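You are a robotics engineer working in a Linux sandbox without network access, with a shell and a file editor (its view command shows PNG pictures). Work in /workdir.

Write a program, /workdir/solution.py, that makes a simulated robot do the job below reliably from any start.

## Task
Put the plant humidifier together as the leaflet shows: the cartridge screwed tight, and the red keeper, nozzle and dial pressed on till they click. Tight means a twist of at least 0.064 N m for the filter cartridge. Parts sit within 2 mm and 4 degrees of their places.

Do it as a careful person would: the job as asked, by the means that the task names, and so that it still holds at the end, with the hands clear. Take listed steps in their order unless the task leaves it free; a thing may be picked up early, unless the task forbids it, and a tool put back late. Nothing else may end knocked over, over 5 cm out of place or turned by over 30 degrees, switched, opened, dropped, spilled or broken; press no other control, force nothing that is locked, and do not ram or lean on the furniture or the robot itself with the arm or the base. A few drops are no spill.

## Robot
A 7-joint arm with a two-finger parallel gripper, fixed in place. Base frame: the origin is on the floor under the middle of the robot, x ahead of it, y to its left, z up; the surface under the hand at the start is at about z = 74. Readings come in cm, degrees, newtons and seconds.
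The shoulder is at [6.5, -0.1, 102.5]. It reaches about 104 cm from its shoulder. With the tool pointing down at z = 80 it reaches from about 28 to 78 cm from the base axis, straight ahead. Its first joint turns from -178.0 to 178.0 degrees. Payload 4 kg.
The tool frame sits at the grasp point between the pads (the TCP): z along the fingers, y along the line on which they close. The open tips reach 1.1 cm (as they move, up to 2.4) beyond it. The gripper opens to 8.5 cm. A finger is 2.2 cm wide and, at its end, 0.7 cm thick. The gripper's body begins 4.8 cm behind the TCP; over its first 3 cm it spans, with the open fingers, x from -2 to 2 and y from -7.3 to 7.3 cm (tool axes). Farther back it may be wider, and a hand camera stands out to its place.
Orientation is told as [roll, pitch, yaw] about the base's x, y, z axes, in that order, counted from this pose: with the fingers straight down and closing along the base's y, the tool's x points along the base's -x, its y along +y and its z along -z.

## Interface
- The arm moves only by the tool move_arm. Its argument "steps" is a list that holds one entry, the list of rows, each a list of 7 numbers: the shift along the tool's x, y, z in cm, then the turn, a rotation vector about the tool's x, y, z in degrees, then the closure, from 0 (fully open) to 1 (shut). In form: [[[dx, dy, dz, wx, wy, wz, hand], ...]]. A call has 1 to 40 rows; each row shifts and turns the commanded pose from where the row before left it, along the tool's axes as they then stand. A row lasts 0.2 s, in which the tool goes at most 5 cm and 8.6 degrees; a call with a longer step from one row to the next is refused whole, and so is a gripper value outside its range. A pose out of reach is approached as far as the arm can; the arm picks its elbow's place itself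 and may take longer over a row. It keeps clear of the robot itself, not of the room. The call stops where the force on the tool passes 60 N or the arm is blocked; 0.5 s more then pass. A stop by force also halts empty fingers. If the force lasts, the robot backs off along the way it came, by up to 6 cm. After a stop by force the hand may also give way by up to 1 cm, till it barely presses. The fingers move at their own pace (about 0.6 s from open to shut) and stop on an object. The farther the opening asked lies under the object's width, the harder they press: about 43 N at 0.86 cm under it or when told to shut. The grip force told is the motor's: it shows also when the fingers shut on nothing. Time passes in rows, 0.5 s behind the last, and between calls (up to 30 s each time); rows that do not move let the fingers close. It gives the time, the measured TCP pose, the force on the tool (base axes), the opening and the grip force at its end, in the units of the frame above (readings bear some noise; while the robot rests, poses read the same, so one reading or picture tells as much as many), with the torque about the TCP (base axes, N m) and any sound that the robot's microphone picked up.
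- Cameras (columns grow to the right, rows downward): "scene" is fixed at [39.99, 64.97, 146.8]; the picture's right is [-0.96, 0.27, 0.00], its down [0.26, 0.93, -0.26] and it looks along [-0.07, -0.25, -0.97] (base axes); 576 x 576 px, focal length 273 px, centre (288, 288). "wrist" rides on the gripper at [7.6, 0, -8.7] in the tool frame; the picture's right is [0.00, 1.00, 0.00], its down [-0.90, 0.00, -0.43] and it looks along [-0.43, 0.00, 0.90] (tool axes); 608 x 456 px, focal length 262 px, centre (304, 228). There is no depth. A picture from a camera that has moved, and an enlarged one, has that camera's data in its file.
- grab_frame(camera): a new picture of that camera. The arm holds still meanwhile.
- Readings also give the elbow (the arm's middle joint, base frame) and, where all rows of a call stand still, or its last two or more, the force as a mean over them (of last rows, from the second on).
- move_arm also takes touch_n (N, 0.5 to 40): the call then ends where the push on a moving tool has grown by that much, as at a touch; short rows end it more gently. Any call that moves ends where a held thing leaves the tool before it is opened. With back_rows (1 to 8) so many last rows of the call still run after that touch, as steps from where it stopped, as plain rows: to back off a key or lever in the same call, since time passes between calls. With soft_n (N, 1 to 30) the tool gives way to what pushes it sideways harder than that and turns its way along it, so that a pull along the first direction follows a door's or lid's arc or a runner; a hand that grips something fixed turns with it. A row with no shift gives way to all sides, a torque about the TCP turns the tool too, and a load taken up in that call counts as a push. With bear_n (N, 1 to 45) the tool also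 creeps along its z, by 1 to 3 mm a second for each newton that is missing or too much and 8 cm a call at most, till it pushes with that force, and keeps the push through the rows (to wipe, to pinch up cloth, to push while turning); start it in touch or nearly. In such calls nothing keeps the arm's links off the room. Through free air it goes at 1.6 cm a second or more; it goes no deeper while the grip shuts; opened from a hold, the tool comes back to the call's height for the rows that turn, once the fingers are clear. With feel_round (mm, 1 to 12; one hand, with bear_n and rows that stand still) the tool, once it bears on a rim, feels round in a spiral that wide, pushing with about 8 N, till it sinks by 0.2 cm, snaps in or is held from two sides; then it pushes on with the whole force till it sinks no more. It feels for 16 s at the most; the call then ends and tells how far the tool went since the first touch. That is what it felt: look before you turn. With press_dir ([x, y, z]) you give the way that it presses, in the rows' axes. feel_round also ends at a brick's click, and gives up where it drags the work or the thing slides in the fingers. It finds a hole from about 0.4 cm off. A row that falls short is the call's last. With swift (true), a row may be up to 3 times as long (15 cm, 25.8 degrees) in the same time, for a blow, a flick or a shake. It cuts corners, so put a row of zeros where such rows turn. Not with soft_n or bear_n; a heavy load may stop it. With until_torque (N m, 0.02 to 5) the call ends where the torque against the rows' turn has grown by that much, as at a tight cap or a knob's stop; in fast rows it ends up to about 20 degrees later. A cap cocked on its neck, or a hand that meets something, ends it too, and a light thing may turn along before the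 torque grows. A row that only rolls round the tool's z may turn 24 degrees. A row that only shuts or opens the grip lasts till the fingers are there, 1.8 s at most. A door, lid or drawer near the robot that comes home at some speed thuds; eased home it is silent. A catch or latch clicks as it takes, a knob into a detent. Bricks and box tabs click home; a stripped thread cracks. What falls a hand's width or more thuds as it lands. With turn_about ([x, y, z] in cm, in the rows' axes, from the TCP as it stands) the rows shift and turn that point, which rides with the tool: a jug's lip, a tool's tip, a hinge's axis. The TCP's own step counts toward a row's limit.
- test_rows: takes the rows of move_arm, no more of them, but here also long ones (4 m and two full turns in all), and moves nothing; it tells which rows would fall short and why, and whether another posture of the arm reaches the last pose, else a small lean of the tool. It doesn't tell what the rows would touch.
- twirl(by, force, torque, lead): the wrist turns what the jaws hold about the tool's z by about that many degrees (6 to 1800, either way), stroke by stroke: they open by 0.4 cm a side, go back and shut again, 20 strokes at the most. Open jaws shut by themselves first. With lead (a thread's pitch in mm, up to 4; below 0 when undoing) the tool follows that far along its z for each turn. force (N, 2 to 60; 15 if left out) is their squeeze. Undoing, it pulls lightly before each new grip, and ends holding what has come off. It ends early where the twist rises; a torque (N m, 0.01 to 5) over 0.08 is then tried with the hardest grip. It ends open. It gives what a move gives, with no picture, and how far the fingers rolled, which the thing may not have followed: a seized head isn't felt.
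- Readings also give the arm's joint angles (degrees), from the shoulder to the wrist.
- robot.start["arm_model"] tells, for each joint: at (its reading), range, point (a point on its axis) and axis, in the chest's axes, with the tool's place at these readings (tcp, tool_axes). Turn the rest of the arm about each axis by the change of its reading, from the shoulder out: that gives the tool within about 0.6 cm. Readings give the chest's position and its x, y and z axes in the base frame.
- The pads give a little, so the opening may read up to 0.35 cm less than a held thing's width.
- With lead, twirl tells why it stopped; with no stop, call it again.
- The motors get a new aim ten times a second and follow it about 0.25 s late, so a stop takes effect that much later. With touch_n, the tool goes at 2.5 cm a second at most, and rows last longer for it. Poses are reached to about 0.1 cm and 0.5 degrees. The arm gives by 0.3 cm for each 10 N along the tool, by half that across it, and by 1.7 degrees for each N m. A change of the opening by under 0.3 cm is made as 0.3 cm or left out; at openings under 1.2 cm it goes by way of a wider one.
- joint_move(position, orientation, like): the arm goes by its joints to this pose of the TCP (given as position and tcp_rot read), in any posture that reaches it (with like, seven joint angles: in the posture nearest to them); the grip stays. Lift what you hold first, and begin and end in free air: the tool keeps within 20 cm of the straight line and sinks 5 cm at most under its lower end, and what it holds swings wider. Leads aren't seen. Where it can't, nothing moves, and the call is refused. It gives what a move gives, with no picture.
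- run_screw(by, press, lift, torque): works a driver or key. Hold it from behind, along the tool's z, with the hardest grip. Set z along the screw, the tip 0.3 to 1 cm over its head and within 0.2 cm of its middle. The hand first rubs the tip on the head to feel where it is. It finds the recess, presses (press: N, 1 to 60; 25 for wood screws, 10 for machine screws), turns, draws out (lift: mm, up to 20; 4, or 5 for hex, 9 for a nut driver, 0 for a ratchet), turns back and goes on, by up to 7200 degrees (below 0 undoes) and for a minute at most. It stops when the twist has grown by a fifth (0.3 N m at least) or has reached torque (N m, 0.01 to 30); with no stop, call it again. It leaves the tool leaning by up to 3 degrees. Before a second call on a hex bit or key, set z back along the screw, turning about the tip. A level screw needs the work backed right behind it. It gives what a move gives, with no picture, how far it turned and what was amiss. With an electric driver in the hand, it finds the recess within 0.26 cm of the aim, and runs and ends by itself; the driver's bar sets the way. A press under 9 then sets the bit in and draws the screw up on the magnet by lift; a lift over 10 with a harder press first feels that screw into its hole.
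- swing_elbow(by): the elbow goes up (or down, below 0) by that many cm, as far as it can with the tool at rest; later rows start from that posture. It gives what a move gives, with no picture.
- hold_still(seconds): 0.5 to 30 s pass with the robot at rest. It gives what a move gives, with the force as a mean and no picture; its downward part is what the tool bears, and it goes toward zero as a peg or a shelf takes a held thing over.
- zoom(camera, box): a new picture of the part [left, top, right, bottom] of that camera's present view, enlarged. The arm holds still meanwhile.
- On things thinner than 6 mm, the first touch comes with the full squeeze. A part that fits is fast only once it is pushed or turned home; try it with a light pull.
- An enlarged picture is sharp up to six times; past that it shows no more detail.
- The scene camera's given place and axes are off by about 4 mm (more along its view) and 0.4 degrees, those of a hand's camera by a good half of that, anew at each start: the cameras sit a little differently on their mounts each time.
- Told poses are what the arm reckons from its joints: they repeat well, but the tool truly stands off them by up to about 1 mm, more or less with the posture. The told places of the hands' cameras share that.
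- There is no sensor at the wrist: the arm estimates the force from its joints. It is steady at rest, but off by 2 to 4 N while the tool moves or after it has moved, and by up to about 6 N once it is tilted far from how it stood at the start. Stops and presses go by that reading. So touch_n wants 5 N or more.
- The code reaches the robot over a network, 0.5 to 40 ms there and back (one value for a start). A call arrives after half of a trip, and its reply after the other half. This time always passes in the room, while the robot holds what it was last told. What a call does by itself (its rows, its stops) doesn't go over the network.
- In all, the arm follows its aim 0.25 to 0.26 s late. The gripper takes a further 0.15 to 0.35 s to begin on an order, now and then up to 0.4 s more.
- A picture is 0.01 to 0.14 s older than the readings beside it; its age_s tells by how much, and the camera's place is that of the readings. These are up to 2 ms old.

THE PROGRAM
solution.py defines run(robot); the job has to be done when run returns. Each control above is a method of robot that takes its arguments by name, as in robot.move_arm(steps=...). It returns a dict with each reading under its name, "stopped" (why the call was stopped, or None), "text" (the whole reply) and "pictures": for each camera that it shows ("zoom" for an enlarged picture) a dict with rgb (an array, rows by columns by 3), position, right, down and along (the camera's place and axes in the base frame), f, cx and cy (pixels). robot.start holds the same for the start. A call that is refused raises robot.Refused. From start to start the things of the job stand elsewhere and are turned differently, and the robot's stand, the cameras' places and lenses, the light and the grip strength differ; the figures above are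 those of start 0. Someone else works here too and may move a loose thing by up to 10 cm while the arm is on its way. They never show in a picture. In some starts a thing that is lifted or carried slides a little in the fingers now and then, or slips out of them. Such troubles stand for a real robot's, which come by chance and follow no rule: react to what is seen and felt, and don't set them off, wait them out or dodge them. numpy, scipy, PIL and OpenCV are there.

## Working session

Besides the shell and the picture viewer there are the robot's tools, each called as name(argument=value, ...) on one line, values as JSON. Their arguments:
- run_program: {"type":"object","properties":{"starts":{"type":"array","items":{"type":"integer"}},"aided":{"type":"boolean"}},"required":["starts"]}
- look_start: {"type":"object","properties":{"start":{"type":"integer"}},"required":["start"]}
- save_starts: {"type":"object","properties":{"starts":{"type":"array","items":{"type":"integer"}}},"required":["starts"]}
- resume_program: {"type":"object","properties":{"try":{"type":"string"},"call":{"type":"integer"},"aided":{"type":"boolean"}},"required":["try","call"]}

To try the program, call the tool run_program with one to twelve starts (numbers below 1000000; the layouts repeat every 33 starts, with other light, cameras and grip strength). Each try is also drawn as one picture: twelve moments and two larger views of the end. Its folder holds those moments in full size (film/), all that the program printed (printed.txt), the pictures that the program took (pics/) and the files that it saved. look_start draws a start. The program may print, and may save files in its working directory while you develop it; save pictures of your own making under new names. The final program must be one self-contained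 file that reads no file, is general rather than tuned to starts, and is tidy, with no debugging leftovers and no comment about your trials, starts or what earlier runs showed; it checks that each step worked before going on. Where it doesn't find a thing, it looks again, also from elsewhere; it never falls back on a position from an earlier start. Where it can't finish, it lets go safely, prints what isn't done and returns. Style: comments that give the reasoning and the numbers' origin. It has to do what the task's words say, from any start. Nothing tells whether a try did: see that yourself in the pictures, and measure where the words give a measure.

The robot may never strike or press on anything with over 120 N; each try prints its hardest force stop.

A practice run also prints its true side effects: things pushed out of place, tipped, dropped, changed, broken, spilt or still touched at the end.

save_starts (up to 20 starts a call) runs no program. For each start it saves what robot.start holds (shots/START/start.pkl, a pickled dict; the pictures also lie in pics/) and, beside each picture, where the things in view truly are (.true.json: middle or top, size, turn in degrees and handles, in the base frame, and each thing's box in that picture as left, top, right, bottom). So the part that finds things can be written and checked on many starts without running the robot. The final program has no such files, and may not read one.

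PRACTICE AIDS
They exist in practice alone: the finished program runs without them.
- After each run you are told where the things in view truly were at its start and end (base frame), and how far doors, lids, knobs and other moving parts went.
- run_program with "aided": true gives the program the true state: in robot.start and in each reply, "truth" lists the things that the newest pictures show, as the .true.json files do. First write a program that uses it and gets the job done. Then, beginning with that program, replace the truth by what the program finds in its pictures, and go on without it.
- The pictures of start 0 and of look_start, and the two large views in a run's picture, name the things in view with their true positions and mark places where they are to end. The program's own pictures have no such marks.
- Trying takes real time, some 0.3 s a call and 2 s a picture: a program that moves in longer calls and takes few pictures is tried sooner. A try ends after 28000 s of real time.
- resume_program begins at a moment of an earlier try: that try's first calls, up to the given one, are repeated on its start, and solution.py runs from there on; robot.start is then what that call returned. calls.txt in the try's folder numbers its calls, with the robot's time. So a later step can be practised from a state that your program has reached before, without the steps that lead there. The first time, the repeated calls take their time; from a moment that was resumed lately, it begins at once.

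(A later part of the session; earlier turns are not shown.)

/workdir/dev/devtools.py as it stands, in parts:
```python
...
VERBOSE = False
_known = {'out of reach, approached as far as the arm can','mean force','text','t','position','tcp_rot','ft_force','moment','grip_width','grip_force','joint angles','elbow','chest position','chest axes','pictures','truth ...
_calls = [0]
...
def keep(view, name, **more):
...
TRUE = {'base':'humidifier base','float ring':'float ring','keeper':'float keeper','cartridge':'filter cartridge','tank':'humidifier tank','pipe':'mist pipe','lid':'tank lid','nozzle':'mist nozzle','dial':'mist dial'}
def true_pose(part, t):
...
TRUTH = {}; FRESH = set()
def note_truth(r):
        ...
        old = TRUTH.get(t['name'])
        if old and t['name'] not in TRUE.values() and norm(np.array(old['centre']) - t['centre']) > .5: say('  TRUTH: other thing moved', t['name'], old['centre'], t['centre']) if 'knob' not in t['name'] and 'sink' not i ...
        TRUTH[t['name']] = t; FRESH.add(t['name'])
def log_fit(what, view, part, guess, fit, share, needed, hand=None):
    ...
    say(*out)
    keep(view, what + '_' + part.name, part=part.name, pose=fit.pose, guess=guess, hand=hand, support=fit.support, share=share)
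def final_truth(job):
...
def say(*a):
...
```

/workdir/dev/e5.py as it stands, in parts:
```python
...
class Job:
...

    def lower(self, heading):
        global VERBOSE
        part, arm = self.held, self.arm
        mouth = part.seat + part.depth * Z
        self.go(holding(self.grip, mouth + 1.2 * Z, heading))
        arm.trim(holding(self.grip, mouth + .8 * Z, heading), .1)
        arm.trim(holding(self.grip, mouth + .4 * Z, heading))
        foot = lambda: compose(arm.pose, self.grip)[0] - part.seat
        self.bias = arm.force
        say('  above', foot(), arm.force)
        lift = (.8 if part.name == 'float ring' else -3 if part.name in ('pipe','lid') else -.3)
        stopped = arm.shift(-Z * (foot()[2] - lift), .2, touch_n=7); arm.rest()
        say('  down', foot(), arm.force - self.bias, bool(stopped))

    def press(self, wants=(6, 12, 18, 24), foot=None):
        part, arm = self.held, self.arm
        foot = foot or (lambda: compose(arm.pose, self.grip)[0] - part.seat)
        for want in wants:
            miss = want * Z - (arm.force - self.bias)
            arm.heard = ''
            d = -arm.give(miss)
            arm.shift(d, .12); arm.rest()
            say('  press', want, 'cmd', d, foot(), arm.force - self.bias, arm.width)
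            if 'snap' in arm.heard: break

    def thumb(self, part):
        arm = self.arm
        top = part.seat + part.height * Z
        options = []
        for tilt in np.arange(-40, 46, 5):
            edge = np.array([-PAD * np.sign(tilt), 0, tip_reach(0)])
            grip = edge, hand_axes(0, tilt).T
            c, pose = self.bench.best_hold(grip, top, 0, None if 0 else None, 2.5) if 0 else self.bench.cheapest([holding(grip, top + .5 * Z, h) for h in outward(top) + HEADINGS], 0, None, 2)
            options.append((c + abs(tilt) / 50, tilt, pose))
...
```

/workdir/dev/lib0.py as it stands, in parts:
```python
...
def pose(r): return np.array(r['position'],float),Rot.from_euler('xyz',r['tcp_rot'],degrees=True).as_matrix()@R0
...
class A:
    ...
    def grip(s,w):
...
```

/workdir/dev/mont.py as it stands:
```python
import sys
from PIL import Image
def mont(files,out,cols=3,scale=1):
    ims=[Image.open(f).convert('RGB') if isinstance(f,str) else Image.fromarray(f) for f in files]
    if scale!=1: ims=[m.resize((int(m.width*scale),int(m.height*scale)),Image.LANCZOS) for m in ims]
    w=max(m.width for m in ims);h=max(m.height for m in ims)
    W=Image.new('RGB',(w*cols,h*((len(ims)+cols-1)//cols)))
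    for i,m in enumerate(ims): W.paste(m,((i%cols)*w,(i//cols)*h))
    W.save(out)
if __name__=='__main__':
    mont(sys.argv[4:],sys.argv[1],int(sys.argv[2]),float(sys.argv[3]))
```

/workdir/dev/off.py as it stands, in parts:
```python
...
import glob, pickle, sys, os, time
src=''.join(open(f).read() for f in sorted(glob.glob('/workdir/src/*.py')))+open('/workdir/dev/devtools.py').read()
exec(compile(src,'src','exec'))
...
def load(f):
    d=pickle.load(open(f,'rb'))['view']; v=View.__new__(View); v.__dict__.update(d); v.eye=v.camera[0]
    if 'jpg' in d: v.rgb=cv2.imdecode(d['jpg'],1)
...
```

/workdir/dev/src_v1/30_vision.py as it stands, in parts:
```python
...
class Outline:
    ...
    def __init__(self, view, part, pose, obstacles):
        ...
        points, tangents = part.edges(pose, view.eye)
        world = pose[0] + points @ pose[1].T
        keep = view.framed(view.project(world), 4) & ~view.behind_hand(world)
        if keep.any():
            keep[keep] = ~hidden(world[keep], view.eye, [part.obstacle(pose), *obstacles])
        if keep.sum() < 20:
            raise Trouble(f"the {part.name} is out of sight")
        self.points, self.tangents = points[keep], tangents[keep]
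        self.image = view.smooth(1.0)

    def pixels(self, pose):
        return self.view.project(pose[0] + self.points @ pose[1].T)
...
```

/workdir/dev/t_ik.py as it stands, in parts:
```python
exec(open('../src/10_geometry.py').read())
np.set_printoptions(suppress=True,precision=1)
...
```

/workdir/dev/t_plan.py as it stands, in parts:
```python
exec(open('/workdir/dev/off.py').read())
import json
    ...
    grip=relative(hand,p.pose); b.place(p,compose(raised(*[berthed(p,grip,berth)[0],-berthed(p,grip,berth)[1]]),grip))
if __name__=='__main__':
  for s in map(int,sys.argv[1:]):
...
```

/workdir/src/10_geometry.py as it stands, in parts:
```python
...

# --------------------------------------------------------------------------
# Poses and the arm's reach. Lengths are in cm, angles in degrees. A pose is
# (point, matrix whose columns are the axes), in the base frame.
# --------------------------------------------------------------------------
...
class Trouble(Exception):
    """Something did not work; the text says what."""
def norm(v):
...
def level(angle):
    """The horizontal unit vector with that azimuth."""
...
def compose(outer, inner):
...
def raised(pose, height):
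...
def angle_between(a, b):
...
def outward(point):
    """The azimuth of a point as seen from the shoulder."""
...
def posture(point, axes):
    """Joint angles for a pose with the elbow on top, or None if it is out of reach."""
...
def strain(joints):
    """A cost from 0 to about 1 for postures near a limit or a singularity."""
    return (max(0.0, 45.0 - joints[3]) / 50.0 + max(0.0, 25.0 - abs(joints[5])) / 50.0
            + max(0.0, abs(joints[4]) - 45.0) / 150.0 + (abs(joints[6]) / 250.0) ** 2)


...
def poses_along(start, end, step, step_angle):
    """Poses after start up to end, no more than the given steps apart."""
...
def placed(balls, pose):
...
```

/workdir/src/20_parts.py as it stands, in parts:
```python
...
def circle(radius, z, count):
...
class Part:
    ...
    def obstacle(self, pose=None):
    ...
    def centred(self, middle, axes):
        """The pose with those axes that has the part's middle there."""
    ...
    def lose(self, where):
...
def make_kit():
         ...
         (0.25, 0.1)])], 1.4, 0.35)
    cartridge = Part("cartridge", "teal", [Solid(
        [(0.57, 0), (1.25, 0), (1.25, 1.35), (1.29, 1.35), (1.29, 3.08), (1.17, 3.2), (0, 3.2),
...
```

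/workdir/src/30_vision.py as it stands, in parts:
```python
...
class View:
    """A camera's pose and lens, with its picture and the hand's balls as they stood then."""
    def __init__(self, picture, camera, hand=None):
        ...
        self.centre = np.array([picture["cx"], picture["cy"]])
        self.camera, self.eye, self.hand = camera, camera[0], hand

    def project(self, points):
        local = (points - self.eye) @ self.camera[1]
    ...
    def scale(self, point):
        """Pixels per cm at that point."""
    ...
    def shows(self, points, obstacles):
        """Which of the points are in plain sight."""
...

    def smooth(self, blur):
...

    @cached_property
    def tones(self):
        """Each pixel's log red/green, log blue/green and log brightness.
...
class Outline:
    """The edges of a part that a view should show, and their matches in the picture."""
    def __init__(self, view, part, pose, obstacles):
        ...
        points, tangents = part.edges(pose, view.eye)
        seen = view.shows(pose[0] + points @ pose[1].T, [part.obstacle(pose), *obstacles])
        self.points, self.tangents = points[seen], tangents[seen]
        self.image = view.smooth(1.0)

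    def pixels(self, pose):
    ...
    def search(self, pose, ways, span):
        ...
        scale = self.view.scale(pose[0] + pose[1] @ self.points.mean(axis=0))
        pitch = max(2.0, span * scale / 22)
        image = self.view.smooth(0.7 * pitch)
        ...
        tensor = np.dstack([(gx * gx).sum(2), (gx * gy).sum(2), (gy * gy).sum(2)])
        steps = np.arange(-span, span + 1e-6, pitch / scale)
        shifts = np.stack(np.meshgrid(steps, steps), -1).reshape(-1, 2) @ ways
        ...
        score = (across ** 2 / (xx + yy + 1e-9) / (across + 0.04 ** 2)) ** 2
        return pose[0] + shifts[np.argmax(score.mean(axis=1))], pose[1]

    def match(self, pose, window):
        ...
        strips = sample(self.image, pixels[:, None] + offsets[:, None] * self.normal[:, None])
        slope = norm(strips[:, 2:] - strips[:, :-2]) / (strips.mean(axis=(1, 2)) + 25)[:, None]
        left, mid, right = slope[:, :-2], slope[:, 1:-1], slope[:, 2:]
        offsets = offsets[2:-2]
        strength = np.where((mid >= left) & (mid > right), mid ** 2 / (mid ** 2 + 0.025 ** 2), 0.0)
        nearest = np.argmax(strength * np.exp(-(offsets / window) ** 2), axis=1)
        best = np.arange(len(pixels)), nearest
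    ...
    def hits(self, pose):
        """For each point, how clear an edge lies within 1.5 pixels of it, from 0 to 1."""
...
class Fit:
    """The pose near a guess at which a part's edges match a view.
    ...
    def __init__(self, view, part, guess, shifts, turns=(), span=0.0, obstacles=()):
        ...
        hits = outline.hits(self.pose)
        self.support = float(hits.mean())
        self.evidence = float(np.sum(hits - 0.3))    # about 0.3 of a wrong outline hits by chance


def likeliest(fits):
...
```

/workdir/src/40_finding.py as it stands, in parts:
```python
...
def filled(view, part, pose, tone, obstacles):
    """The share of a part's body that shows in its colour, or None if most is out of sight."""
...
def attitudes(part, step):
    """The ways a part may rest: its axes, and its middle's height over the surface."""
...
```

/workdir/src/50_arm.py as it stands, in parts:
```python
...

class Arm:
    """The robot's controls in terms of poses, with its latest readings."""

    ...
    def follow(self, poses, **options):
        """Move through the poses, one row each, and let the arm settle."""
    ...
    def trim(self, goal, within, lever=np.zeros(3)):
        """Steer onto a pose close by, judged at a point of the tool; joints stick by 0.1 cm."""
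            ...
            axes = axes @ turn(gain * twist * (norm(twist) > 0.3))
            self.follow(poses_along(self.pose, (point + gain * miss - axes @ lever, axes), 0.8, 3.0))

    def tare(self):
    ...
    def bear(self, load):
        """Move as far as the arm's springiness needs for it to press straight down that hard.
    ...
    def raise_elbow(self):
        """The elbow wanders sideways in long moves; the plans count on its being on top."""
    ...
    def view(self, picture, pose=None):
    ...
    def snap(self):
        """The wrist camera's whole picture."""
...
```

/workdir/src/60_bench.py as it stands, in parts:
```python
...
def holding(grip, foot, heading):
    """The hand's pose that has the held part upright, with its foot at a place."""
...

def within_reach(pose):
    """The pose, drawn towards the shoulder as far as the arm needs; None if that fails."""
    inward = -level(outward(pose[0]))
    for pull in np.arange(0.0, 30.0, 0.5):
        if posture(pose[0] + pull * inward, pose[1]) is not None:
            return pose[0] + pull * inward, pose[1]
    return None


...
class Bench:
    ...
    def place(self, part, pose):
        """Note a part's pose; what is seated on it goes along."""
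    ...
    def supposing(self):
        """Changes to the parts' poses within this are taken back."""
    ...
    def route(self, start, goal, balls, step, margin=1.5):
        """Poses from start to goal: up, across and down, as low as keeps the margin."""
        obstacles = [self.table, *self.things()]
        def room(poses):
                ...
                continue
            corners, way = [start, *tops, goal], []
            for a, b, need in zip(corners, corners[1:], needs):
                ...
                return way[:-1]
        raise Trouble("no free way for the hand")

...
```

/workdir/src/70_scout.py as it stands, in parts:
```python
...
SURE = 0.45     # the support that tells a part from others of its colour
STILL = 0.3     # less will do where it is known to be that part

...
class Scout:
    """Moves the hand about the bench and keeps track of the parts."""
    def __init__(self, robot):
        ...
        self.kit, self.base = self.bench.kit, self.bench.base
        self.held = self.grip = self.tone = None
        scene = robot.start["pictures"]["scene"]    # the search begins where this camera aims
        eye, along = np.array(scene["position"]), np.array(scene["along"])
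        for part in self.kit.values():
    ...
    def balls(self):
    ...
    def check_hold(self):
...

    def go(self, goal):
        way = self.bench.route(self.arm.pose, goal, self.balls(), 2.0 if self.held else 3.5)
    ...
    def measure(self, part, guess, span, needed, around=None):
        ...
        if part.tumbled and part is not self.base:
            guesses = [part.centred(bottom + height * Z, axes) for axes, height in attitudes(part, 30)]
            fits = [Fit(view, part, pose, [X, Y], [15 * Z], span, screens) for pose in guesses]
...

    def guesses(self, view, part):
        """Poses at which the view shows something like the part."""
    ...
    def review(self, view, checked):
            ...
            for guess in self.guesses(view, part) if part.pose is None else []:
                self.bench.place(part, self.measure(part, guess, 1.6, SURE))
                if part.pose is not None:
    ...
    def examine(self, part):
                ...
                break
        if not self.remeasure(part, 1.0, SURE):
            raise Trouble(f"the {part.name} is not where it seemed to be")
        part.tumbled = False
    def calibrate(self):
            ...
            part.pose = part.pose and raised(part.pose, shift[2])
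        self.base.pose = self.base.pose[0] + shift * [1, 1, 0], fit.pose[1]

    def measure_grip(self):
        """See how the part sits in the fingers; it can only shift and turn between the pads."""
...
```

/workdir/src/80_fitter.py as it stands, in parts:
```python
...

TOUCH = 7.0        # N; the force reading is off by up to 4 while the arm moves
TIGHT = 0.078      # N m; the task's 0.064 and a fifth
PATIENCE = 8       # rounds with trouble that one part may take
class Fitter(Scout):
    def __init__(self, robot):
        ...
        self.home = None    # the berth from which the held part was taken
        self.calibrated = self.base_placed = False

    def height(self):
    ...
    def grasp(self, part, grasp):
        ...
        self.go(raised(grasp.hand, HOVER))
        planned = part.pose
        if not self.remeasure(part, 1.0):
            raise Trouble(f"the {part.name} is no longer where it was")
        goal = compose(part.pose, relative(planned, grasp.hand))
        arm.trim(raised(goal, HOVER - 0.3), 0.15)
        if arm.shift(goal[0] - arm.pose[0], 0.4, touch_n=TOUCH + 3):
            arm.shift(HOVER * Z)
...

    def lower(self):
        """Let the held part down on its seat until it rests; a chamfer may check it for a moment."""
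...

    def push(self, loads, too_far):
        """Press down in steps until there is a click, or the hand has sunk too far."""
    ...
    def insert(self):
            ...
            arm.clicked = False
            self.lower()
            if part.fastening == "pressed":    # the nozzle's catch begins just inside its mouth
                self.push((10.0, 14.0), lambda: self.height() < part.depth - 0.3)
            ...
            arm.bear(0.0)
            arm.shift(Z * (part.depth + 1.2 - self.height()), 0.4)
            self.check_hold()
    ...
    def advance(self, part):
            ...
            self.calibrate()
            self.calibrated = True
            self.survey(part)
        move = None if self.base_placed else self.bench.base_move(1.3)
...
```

View /workdir/v/a.png

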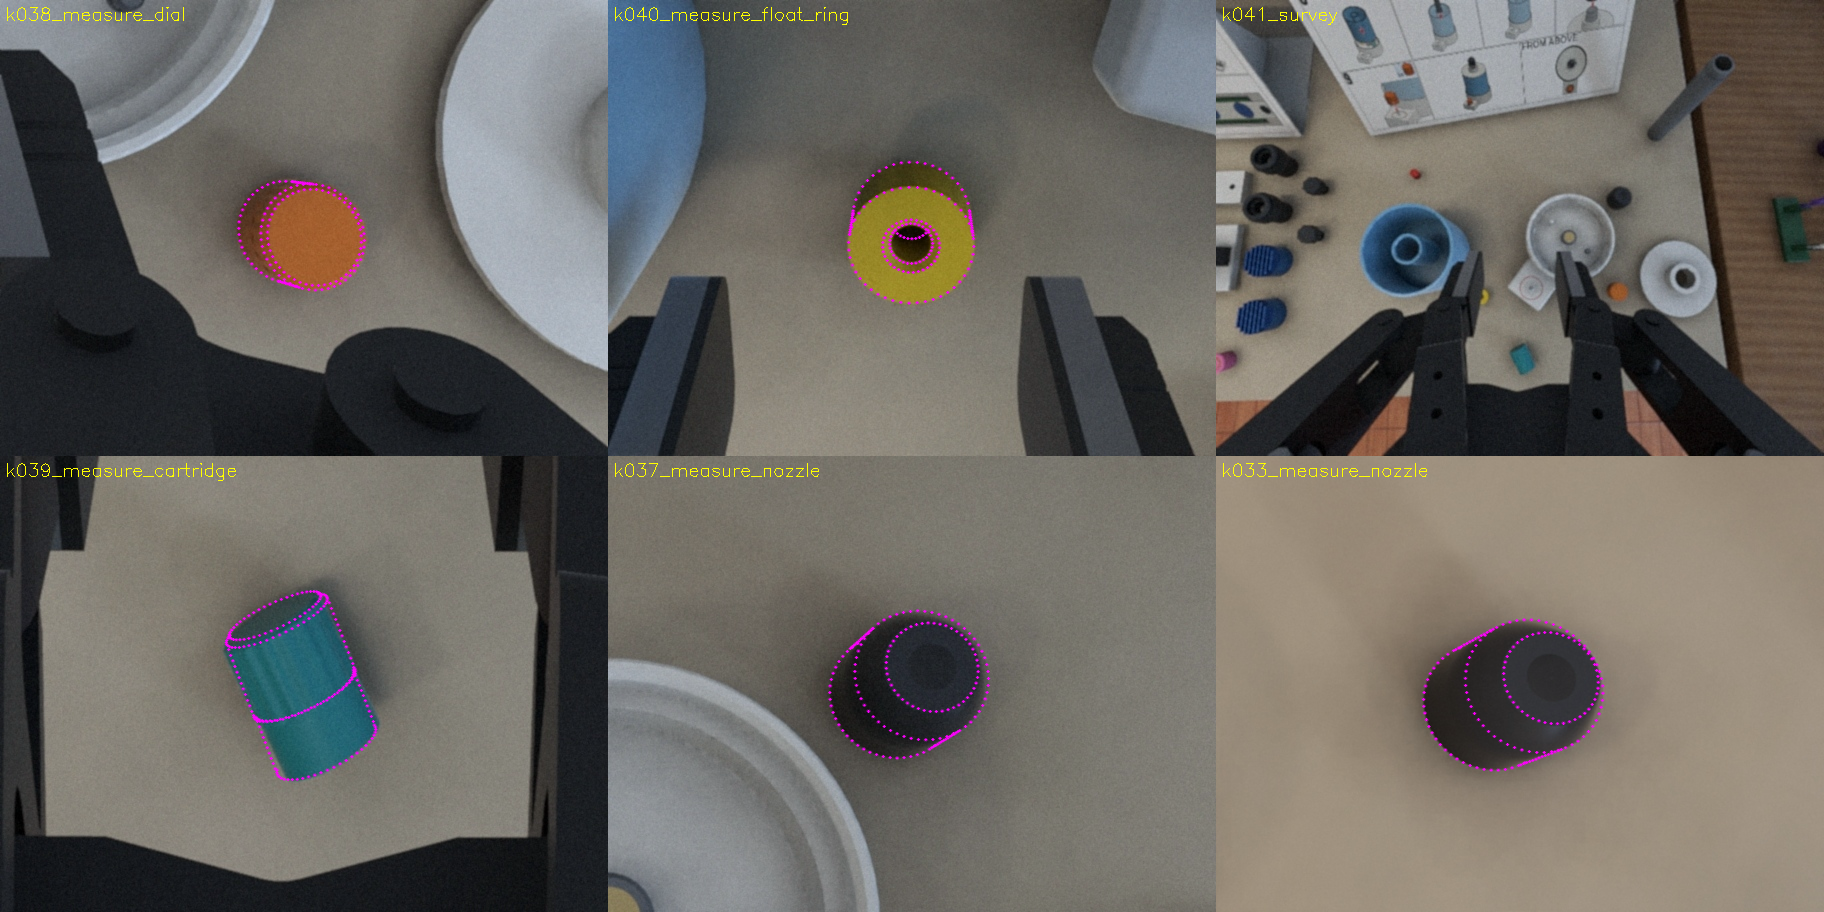

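```bash
cd /workdir && cat > dev/sub.py <<'EOF'
def sub(f,a,b):
    f='/workdir/src/'+f if '/' not in f else f
    s=open(f).read(); assert s.count(a)==1,(f,a,s.count(a)); open(f,'w').write(s.replace(a,b))
def cut(f,a,b,new):
    f='/workdir/src/'+f if '/' not in f else f
    s=open(f).read(); assert s.count(a)==1,(f,a,s.count(a)); i=s.index(a); j=s.index(b,i+1) if b else len(s); open(f,'w').write(s[:i]+new+s[j:])
EOF
cat > dev/t_meas.py <<'EOF'
exec(open('/workdir/dev/off.py').read())
import collections
RES=[]
def log_fit(what, view, part, guess, fit, share, needed, hand=None): RES.append((fit,share))
class FakeArm:
    def close_up(self,*a): return self.v
def replay(d, only=None):
    s=Scout.__new__(Scout); s.arm=FakeArm(); s.bench=Bench(); s.kit=s.bench.kit; s.base=s.bench.base; s.held=None; T={}
    for f in sorted(glob.glob(d+'/k*.pkl')):
        k=pickle.load(open(f,'rb')); T.update(k['truth'])
        if 'tone' in k: s.tone=k['tone']
        if '_measure_' not in f or (only and k['part'] not in only): continue
        for n,p in s.kit.items(): p.pose=true_pose(p,T[TRUE[n]]) if TRUE[n] in T else None; p.tumbled=False
        p=s.kit[k['part']]; tp=p.pose; p.tumbled=k.get('tumbled',p.name=='cartridge')
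        s.arm.v=load(f); s.measure(p,k['guess'],k.get('span',1.3),0)
        fit,share=RES[-1]; mid=lambda q:q[0]+q[1][:,2]*p.height/2
        e=mid(fit.pose)-mid(tp) if tp else np.full(3,99.)
        yield f,p,fit,share,e,angle_between(fit.pose[1][:,2],tp[1][:,2]) if tp else 0,norm(mid(k['guess'])-mid(tp)) if tp else 99
if __name__=='__main__':
    only=[a for a in sys.argv[1:] if '/' not in a]
    for d in [a for a in sys.argv[1:] if '/' in a]:
        R=collections.defaultdict(list)
        for f,p,fit,share,e,ang,off in replay(d,only):
            R[p.name,off<2].append((fit.support,norm(e[:2]),ang,f.split('/')[-1][1:4]))
        print(d)
        for (n,right),v in sorted(R.items()):
            a=np.array([x[:3] for x in v])
            if right: print('  ',n,len(v),'sup %.2f (#%s) %.2f'%(a[:,0].min(),v[a[:,0].argmin()][3],np.median(a[:,0])),'err %.2f max %.2f'%(np.median(a[:,1]),a[:,1].max()),np.round(a[:,2]).astype(int)[:24] if a[:,2].max()>0 else '')
            else: print('  ',n,len(v),'WRONG sup max %.2f (#%s)'%(a[:,0].max(),v[a[:,0].argmax()][3]))
EOF
python3 dev/t_meas.py runs/015_start0 runs/015_start1 cartridge nozzle dial
python3 - <<'EOF'
import sys; sys.path.insert(0,'/workdir/dev')
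from sub import *
sub('30_vision.py','''        seen = view.shows(pose[0] + points @ pose[1].T, [part.obstacle(pose), *obstacles])
        self.points, self.tangents = points[seen], tangents[seen]
        self.image = view.smooth(1.0)
''','''        world = pose[0] + points @ pose[1].T
        seen = view.shows(world, [part.obstacle(pose), *obstacles])
        self.points, self.tangents = points[seen], tangents[seen]
        # The silhouette always shows; an edge between two faces does only in the right light.
        hull = cv2.convexHull(view.project(world).astype(np.float32))
        inside = [cv2.pointPolygonTest(hull, tuple(pixel), True) for pixel in self.pixels(pose)]
        self.outer = np.array(inside) < 0.02 * view.scale(pose[0])
        self.importance = np.where(self.outer, 3.0, 1.0)
        self.image = view.smooth(1.0)
''')
sub('30_vision.py','''        return pose[0] + shifts[np.argmax(score.mean(axis=1))], pose[1]''','''        return pose[0] + shifts[np.argmax(score @ self.importance[some])], pose[1]''')
sub('30_vision.py','''        strength = np.where((mid >= left) & (mid > right), mid ** 2 / (mid ** 2 + 0.025 ** 2), 0.0)
''','''        clear = 0.025 * np.sqrt(self.importance)[:, None]    # so much change over a pixel
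        strength = np.where((mid >= left) & (mid > right), mid ** 2 / (mid ** 2 + clear ** 2), 0.0)
''')
sub('30_vision.py','''        self.support = float(hits.mean())
        self.evidence = float(np.sum(hits - 0.3))    # about 0.3 of a wrong outline hits by chance
''','''        self.support = float(np.average(hits, weights=outline.importance))
        # Each hit counts against what lies midway between chance and a right outline.
        self.evidence = float((hits - np.where(outline.outer, 0.5, 0.25)) @ outline.importance)
''')
EOF
python3 dev/t_meas.py runs/015_start0 runs/015_start1
```

```text
runs/015_start0
   cartridge 10 sup 0.64 (#120) 0.68 err 0.12 max 0.26 [ 0  0  0 91 91 91 90 90 90 90]
   dial 11 sup 0.54 (#012) 0.59 err 0.22 max 0.45 
   nozzle 11 sup 0.47 (#127) 0.49 err 0.15 max 0.25 
runs/015_start1
   cartridge 44 sup 0.37 (#165) 0.43 err 0.17 max 1.34 [ 90  90   6 174   6 161   6 171  72 172  90  90   7 100  80 163   6  90   6   6   7 173   9 171]
   dial 12 sup 0.57 (#075) 0.66 err 0.12 max 0.18 
   nozzle 13 sup 0.48 (#007) 0.58 err 0.10 max 0.18 
runs/015_start0
   base 15 sup 0.62 (#037) 0.75 err 0.14 max 0.29 
   cartridge 10 sup 0.70 (#120) 0.73 err 0.12 max 0.26 [ 0  0  0 91 91 91 90 90 90 90]
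   dial 11 sup 0.54 (#012) 0.58 err 0.22 max 0.43 
   float ring 3 sup 0.74 (#035) 0.82 err 0.08 max 0.28 
   keeper 4 sup 0.70 (#053) 0.82 err 0.17 max 0.41 
   lid 11 WRONG sup max 0.23 (#007)
   lid 10 sup 0.73 (#023) 0.90 err 0.14 max 0.31 
   nozzle 11 sup 0.60 (#118) 0.62 err 0.15 max 0.25 
   pipe 9 sup 0.49 (#006) 0.77 err 0.11 max 0.28 
   tank 11 sup 0.63 (#005) 0.72 err 0.22 max 0.42 
runs/015_start1
   base 16 sup 0.42 (#002) 0.73 err 0.06 max 0.37 
   cartridge 44 sup 0.31 (#166) 0.43 err 0.16 max 1.29 [ 90  90   5   6   4   5   4   5  90 130   4   6 174   5  86   7   4  71   5   4   6 175 169 172]
   dial 12 sup 0.59 (#075) 0.63 err 0.12 max 0.18 
   float ring 5 sup 0.65 (#056) 0.75 err 0.09 max 0.24 
   keeper 6 sup 0.78 (#011) 0.80 err 0.05 max 0.38 
   lid 13 sup 0.54 (#006) 0.84 err 0.19 max 0.24 
   nozzle 13 sup 0.43 (#007) 0.68 err 0.10 max 0.18 
   pipe 13 sup 0.45 (#005) 0.84 err 0.12 max 0.55 
   tank 1 WRONG sup max 0.23 (#045)
   tank 14 sup 0.30 (#004) 0.78 err 0.10 max 0.40 
```

```bash
cd /workdir && cat > dev/show2.py <<'EOF'
exec(open('/workdir/dev/t_meas.py').read().split("if __name__")[0])
d,part=sys.argv[1],sys.argv[2]; want=sys.argv[3:]; ims=[]
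for f,p,fit,share,e,ang,off in replay(d,[part]):
    if f.split('/')[-1][1:4] in want:
        v=load(f); o=Outline(v,p,fit.pose,[]); h=o.hits(fit.pose); im=cv2.resize(v.rgb,None,fx=2,fy=2,interpolation=cv2.INTER_CUBIC)
        px=o.pixels(fit.pose)
        for q,x in zip(px,h): cv2.circle(im,(int(q[0]*2),int(q[1]*2)),1,(0,255,0) if x>.4 else (255,0,0),-1)
        c=np.clip(px.mean(0)*2,228,[1216-228,912-228]).astype(int); im=im[c[1]-228:c[1]+228,c[0]-228:c[0]+228].copy()
        cv2.putText(im,'%s %.2f'%(f.split('/')[-1][:4],fit.support),(5,20),0,.6,(255,255,0),1); ims.append(im)
mont(ims,'/workdir/v/a.png',min(4,len(ims)),1)
EOF
python3 dev/show2.py runs/015_start1 cartridge 003 023 039 166 165 167 168 061
```

```text
(no output)
```

View /workdir/v/a.png

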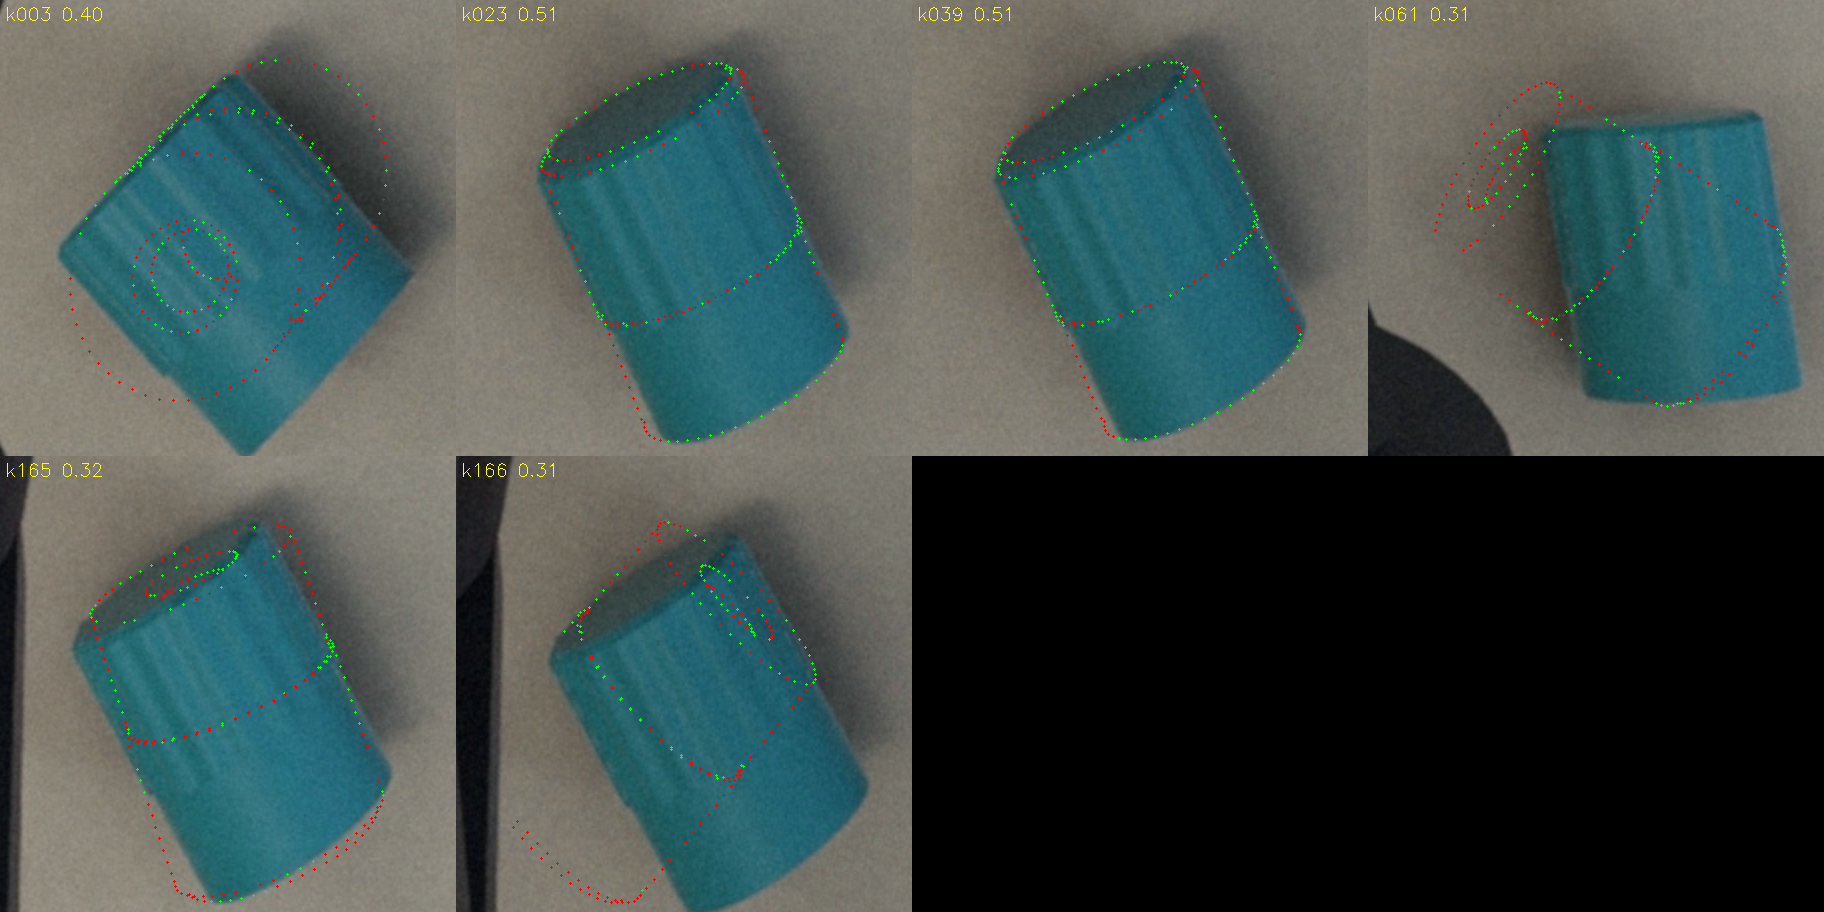

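```bash
cd /workdir && python3 - <<'EOF'
import sys; sys.path.insert(0,'/workdir/dev')
from sub import *
sub('30_vision.py','''        self.camera, self.eye, self.hand = camera, camera[0], hand
''','''        self.camera, self.eye, self.hand = camera, camera[0], hand
        self.smooth, self.edginess = lru_cache()(self.smooth), lru_cache()(self.edginess)
''')
sub('30_vision.py','''    @cached_property
    def tones(self):''','''    def edginess(self, pitch):
        """The products xx, xy and yy of the relative change over so many pixels."""
        image = self.smooth(0.7 * pitch)
        gain = (pitch / 8 / (image.mean(axis=2) + 25))[..., None]
        gx, gy = cv2.Sobel(image, -1, 1, 0) * gain, cv2.Sobel(image, -1, 0, 1) * gain
        return np.dstack([(gx * gx).sum(2), (gx * gy).sum(2), (gy * gy).sum(2)])

    @cached_property
    def grain(self):
        """The usual change from one pixel to the next where there is no edge."""
        return np.median(norm(np.diff(self.smooth(1.0)[::4], axis=1)))

    @cached_property
    def tones(self):''')
cut('30_vision.py','''        pitch = max(2.0, span * scale / 22)''','''        steps = np.arange(-span''','''        pitch = max(2, round(span * scale / 22))
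        tensor = self.view.edginess(pitch)
''')
sub('30_vision.py','''        slope = norm(strips[:, 2:] - strips[:, :-2]) / (strips.mean(axis=(1, 2)) + 25)[:, None]
''','''        slope = norm(strips[:, 2:] - strips[:, :-2])
''')
sub('30_vision.py','''        clear = 0.025 * np.sqrt(self.importance)[:, None]    # so much change over a pixel
''','''        # A clear edge changes the brightness by 2 % a pixel, and stands out of the grain.
        clear = np.hypot(0.02 * np.sqrt(self.importance) * (strips.mean(axis=(1, 2)) + 25),
                         GR * self.view.grain)[:, None]
''')
sub('70_scout.py','attitudes(part, 30)','attitudes(part, 10)')
s=open('/workdir/dev/off.py').read()
s=s.replace("v=View.__new__(View); v.__dict__.update(d); v.eye=v.camera[0]","v=View(dict(f=d['f'],cx=d['centre'][0],cy=d['centre'][1],rgb=d.get('rgb')),d['camera'],d['hand'])")
s+="GR=float(os.environ.get('GR',2.5))\n"
open('/workdir/dev/off.py','w').write(s)
EOF
python3 - <<'EOF'
exec(open('/workdir/dev/off.py').read())
for f in ['runs/015_start0/k033_measure_nozzle.pkl','runs/015_start1/k039_measure_cartridge.pkl','runs/015_start1/k037_measure_nozzle.pkl']:
    v=load(f); print(v.grain, v.rgb.mean())
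EOF
(time GR=2.5 python3 dev/t_meas.py runs/015_start1 ) > /tmp/a 2>&1 & (GR=4 python3 dev/t_meas.py runs/015_start1 > /tmp/b); wait; cat /tmp/a /tmp/b
```

```text
0.41197026 131.95621128616497
1.1142566 89.75892462103724
1.0241675 110.4599203601108
runs/015_start1
   base 16 sup 0.40 (#002) 0.71 err 0.06 max 0.37 
   cartridge 44 sup 0.51 (#012) 0.74 err 0.12 max 0.38 [1 0 0 0 0 0 0 0 0 0 0 0 0 0 0 0 0 0 0 0 0 0 0 0]
   dial 12 sup 0.54 (#075) 0.62 err 0.12 max 0.18 
   float ring 5 sup 0.63 (#056) 0.74 err 0.09 max 0.24 
   keeper 6 sup 0.74 (#011) 0.80 err 0.05 max 0.38 
   lid 13 sup 0.56 (#006) 0.84 err 0.19 max 0.24 
   nozzle 13 sup 0.40 (#007) 0.64 err 0.10 max 0.18 
   pipe 13 sup 0.47 (#005) 0.83 err 0.12 max 0.56 
   tank 1 WRONG sup max 0.19 (#045)
   tank 14 sup 0.25 (#004) 0.77 err 0.10 max 0.41 

real	3m18.661s
user	3m15.050s
sys	0m2.576s
runs/015_start1
   base 16 sup 0.36 (#002) 0.67 err 0.06 max 0.36 
   cartridge 44 sup 0.50 (#012) 0.68 err 0.12 max 0.39 [1 0 0 0 1 0 0 0 0 0 0 0 0 0 0 0 0 0 0 1 0 0 0 1]
   dial 12 sup 0.50 (#075) 0.56 err 0.12 max 0.18 
   float ring 5 sup 0.58 (#056) 0.70 err 0.09 max 0.24 
   keeper 6 sup 0.69 (#011) 0.77 err 0.05 max 0.38 
   lid 13 sup 0.54 (#006) 0.82 err 0.19 max 0.24 
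   nozzle 13 sup 0.36 (#007) 0.61 err 0.10 max 0.18 
   pipe 13 sup 0.42 (#005) 0.77 err 0.12 max 0.58 
   tank 1 WRONG sup max 0.14 (#045)
   tank 14 sup 0.23 (#004) 0.73 err 0.10 max 0.41 
```

```bash
cd /workdir && python3 - <<'EOF'
import sys; sys.path.insert(0,'/workdir/dev')
from sub import *
sub('30_vision.py','GR * self.view.grain','2.5 * self.view.grain')
cut('70_scout.py','''    def go(self, goal):''','''    def guesses(self, view, part):''','''    def glance(self):
        """Make sure that no loose part in view has been moved, for the plans count on their places."""
        view = self.arm.snap()
        keep(view, 'glance')  #DEV
        for part in self.kit.values():
            if part.pose and not part.seated:
                share = filled(view, part, part.pose, self.tone, self.screens(part))
                if share is not None and share < 0.7: say('  glance', part.name, share)  #DEV
                if share is not None and share < 0.7 and not self.remeasure(part, 0.6):
                    raise Trouble(f"the {part.name} has been moved")

    def go(self, goal):
        """Take the hand to a pose: quickly up and across, and down after a glance, feeling its way."""
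        arm = self.arm
        up, across, down = self.bench.route(arm.pose, goal, self.balls(), 2.0 if self.held else 3.5)
        stopped = arm.follow([*up, *across])
        self.check_hold()
        arm.raise_elbow()
        if not stopped and arm.pose[0][2] > goal[0][2] + 5.0:
            self.glance()
        if not stopped and down:
            stopped = arm.follow(poses_along(arm.pose, down[0], 1.0, 5.0) + down[1:], touch_n=BUMP)
            self.check_hold()
        if stopped or norm(arm.pose[0] - goal[0]) > 1.0:
            say('  go', stopped, arm.pose[0] - goal[0], arm.reply['joint angles'])  #DEV
            raise Trouble("the hand met something on its way")

    def measure(self, part, guess, span, needed, around=None, anyhow=False):
        """The part's pose near a guess, from a close-up of it or of the points around.

        With anyhow, every way in which it may rest is tried. Gives None if the picture
        does not show that part there.
        """
        view = self.arm.close_up(placed(part.balls, guess) if around is None else around, span + 0.8)
        with self.bench.supposing():
            self.bench.place(part, guess)
            screens, bottom, lying = self.screens(part), part.bottom, part.lying
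        # Until the camera's place is known, everything may seem 0.5 higher or lower.
        shifts = [X, Y] if self.calibrated else [X, Y, 0.5 * Z]
        turns = [5 * Z] if lying or anyhow or part is self.base else []
        guesses = [guess]
        if anyhow and part is not self.base:
            guesses = [part.centred(bottom + height * Z, axes) for axes, height in attitudes(part, 10)]
        fits = [Fit(view, part, pose, shifts, turns, span, screens) for pose in guesses]
        fits[0].evidence += 0.1 * abs(fits[0].evidence)    # upright, unless the picture says no
        fit = likeliest(fits)
        pose = raised(fit.pose, guesses[fits.index(fit)][0][2] - fit.pose[0][2])
        share = filled(view, part, pose, self.tone, screens)
        log_fit('measure', view, part, guess, fit, share, needed, span=span, anyhow=anyhow, calibrated=self.calibrated)  #DEV
        return pose if fit.support > needed and (share is None or share > 0.5) else None

    def remeasure(self, part, span, needed=STILL, anyhow=False):
        """Measure a part where it should be, and count it as lost if it is not there."""
        pose = self.measure(part, part.pose, span, needed, anyhow=anyhow)
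        if pose is None:
            part.lose(part.middle)
        self.bench.place(part, pose)
        return pose is not None

''')
sub('70_scout.py','self.measure(part, guess, 1.6, SURE))','self.measure(part, guess, 1.6, SURE, anyhow=part.tumbled))')
sub('70_scout.py','''        if not self.remeasure(part, 1.0, SURE):
            raise''','''        if not self.remeasure(part, 1.0, SURE, anyhow=True):
            raise''')
sub('70_scout.py','''        self.held = self.grip = self.tone = None
''','''        self.held = self.grip = self.tone = None
        self.calibrated = False
''')
sub('70_scout.py','''        self.base.pose = self.base.pose[0] + shift * [1, 1, 0], fit.pose[1]
''','''        self.base.pose = self.base.pose[0] + shift * [1, 1, 0], fit.pose[1]
        self.calibrated = True
''')
sub('70_scout.py','''STILL = 0.3 ''','''STILL = 0.3 ''')
sub('80_fitter.py','''        self.calibrated = self.base_placed = False''','''        self.base_placed = False''')
sub('80_fitter.py','''            self.calibrated = True
''','')
sub('80_fitter.py','''TOUCH = 7.0        # N; the force reading is off by up to 4 while the arm moves
''','')
sub('50_arm.py','''class Arm:
''','''TOUCH = 7.0    # N; a touch that is sought. The reading is off by up to 4 while the arm moves.
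BUMP = 11.0    # N; a touch that should not be


class Arm:
''')
sub('50_arm.py','''            self.follow(poses_along(self.pose, (point + gain * miss - axes @ lever, axes), 0.8, 3.0))
''','''            aim = point + gain * miss - axes @ lever, axes
            if self.follow(poses_along(self.pose, aim, 0.8, 3.0), touch_n=BUMP):
                break
''')
sub('80_fitter.py','touch_n=TOUCH + 3','touch_n=BUMP')
sub('80_fitter.py','''        planned = part.pose
        if not''','''        planned = part.pose
        self.glance()
        if not''')
cut('80_fitter.py','''    def lower(self):''','''    def push(''','''    def lower(self, heading):
        """Let the held part down on its seat; tells whether it went in.

        Where it is checked, a firmer push lets the chamfers do their work. If that does
        not help, the hand steers back onto the axis, and at last it feels round.
        """
        part, arm = self.held, self.arm

        def entered():
            return arm.clicked or self.height() < part.entered

        stuck = 0
        while stuck < 2:
            before = self.height()
            stopped = arm.shift(-Z * (before - (part.drop or -0.3)), 0.2, touch_n=TOUCH)
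            self.check_hold()
            say('  down', compose(arm.pose, self.grip)[0] - part.seat, arm.force - arm.unloaded, bool(stopped))  #DEV
            if stopped:
                self.push((10.0, 14.0), entered)
            if not stopped or entered():
                return True
            arm.bear(0.0)
            stuck = 0 if self.height() < before - 0.3 else stuck + 1
            if stuck == 0:
                on_axis = holding(self.grip, part.seat + (self.height() + 0.15) * Z, heading)
                arm.trim(on_axis, 0.05, self.grip[0])
            elif stuck == 1:
                arm.follow([arm.pose] * 2, bear_n=10, feel_round=3, press_dir=list(-arm.pose[1][2]))
                say('  felt', compose(arm.pose, self.grip)[0] - part.seat, arm.force - arm.unloaded)  #DEV
                arm.bear(0.0)
        return False

''')
cut('80_fitter.py','''            self.lower()
''','''            arm.shift(Z * (part.depth + 1.2''','''            if self.lower(heading):
                return
            say('  caught', self.height())  #DEV
''')
cut('60_bench.py','''def within_reach(pose):''','''

# ------''','''def within_reach(pose):
    """The pose, shifted towards or from the shoulder as far as the arm needs; None if that fails."""
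    away = level(outward(pose[0]))
    for shift in sorted(np.arange(-30.0, 20.0, 0.5), key=abs):
        if posture(pose[0] + shift * away, pose[1]) is not None:
            return pose[0] + shift * away, pose[1]
    return None
''')
sub('60_bench.py','''        """Poses from start to goal: up, across and down, as low as keeps the margin."""''','''        """Three legs of poses from start to goal: up, across and down, as low as keeps the margin."""''')
cut('60_bench.py','''            corners, way = [start''','''        raise Trouble("no free way''','''            corners, legs = [start, *tops, goal], []
            for a, b, need in zip(corners, corners[1:], needs):
                leg = [within_reach(pose) for pose in poses_along(a, b, 1.0, 4.0)]
                if None in leg or room(leg) < need:
                    break
                legs.append([within_reach(pose) or pose for pose in poses_along(a, b, step, 7.0)])
            else:    # the arm lags, and would cut the first corner without a pause
                return legs[0] + tops[:1], legs[1], legs[2] if norm(tops[1][0] - goal[0]) > 0.1 else []
''')
sub('10_geometry.py','''    return (max(0.0, 45.0 - joints[3]) / 50.0 + max''','''    return (max(0.0, abs(joints[3] - 85.0) - 40.0) / 50.0 + max''')
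s=open('/workdir/dev/devtools.py').read()
s=s.replace("needed, hand=None):","needed, hand=None, **more):").replace("support=fit.support, share=share)","support=fit.support, share=share, **more)")
s=s.replace("_known = {","_known = {'stops so far',")
a=s.index("        if old and t['name'] not in"); b=s.index("        TRUTH[t['name']] = t;")
s=s[:a]+"        if old and t['name'] in TRUE.values() and t['centre'][2] < 82 and abs(old['centre'][2] - t['centre'][2]) < .2 and norm(np.array(old['centre']) - t['centre']) > 1.5 and old['centre'][2] - 74 < dict(zip(TRUE.values(), (3.2, .9, .9, 1.8, 5.2, 7.7, 1.6, 1.5, 1.1)))[t['name']]: say('  TRUTH moved', t['name'], old['centre'], t['centre'], 'last seen at call', old['call'])\n        t['call'] = _calls[0]\n"+s[b:]
open('/workdir/dev/devtools.py','w').write(s)
s=open('/workdir/dev/t_meas.py').read()
s=s.replace("needed, hand=None)","needed, hand=None, **more)").replace("p.tumbled=k.get('tumbled',p.name=='cartridge')","p.tumbled=k.get('anyhow',p.name=='cartridge'); s.calibrated=k.get('calibrated',int(f.split('/')[-1][1:4])>20)").replace("k.get('span',1.3),0)","k.get('span',1.3),0,anyhow=p.tumbled)")
s=s.replace("        if '_measure_' not in f","        if int(f.split('/')[-1][1:4])>int(os.environ.get('UPTO',999)): break\n        if '_measure_' not in f")
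open('/workdir/dev/t_meas.py','w').write(s)
EOF
UPTO=14 python3 dev/t_meas.py runs/015_start1 runs/015_start0; dev/build.sh
```

```text
runs/015_start1
   base 1 sup 0.64 (#002) 0.64 err 0.14 max 0.14 
   cartridge 2 sup 0.74 (#012) 0.74 err 0.12 max 0.14 [0 0]
   dial 1 sup 0.81 (#008) 0.81 err 0.18 max 0.18 
   float ring 1 sup 0.73 (#010) 0.73 err 0.21 max 0.21 
   keeper 1 sup 0.80 (#011) 0.80 err 0.31 max 0.31 
   lid 1 sup 0.92 (#006) 0.92 err 0.18 max 0.18 
   nozzle 1 sup 0.53 (#007) 0.53 err 0.17 max 0.17 
   pipe 1 sup 0.79 (#005) 0.79 err 0.14 max 0.14 
   tank 2 sup 0.54 (#004) 0.55 err 0.16 max 0.18 
runs/015_start0
   base 1 sup 0.77 (#002) 0.77 err 0.24 max 0.24 
   dial 1 sup 0.82 (#012) 0.82 err 0.22 max 0.22 
   float ring 1 sup 0.82 (#003) 0.82 err 0.26 max 0.26 
   keeper 1 sup 0.83 (#004) 0.83 err 0.39 max 0.39 
   lid 5 WRONG sup max 0.22 (#007)
   nozzle 1 sup 0.64 (#011) 0.64 err 0.28 max 0.28 
   pipe 1 sup 0.58 (#006) 0.58 err 0.01 max 0.01 
   tank 1 sup 0.74 (#005) 0.74 err 0.23 max 0.23 
```

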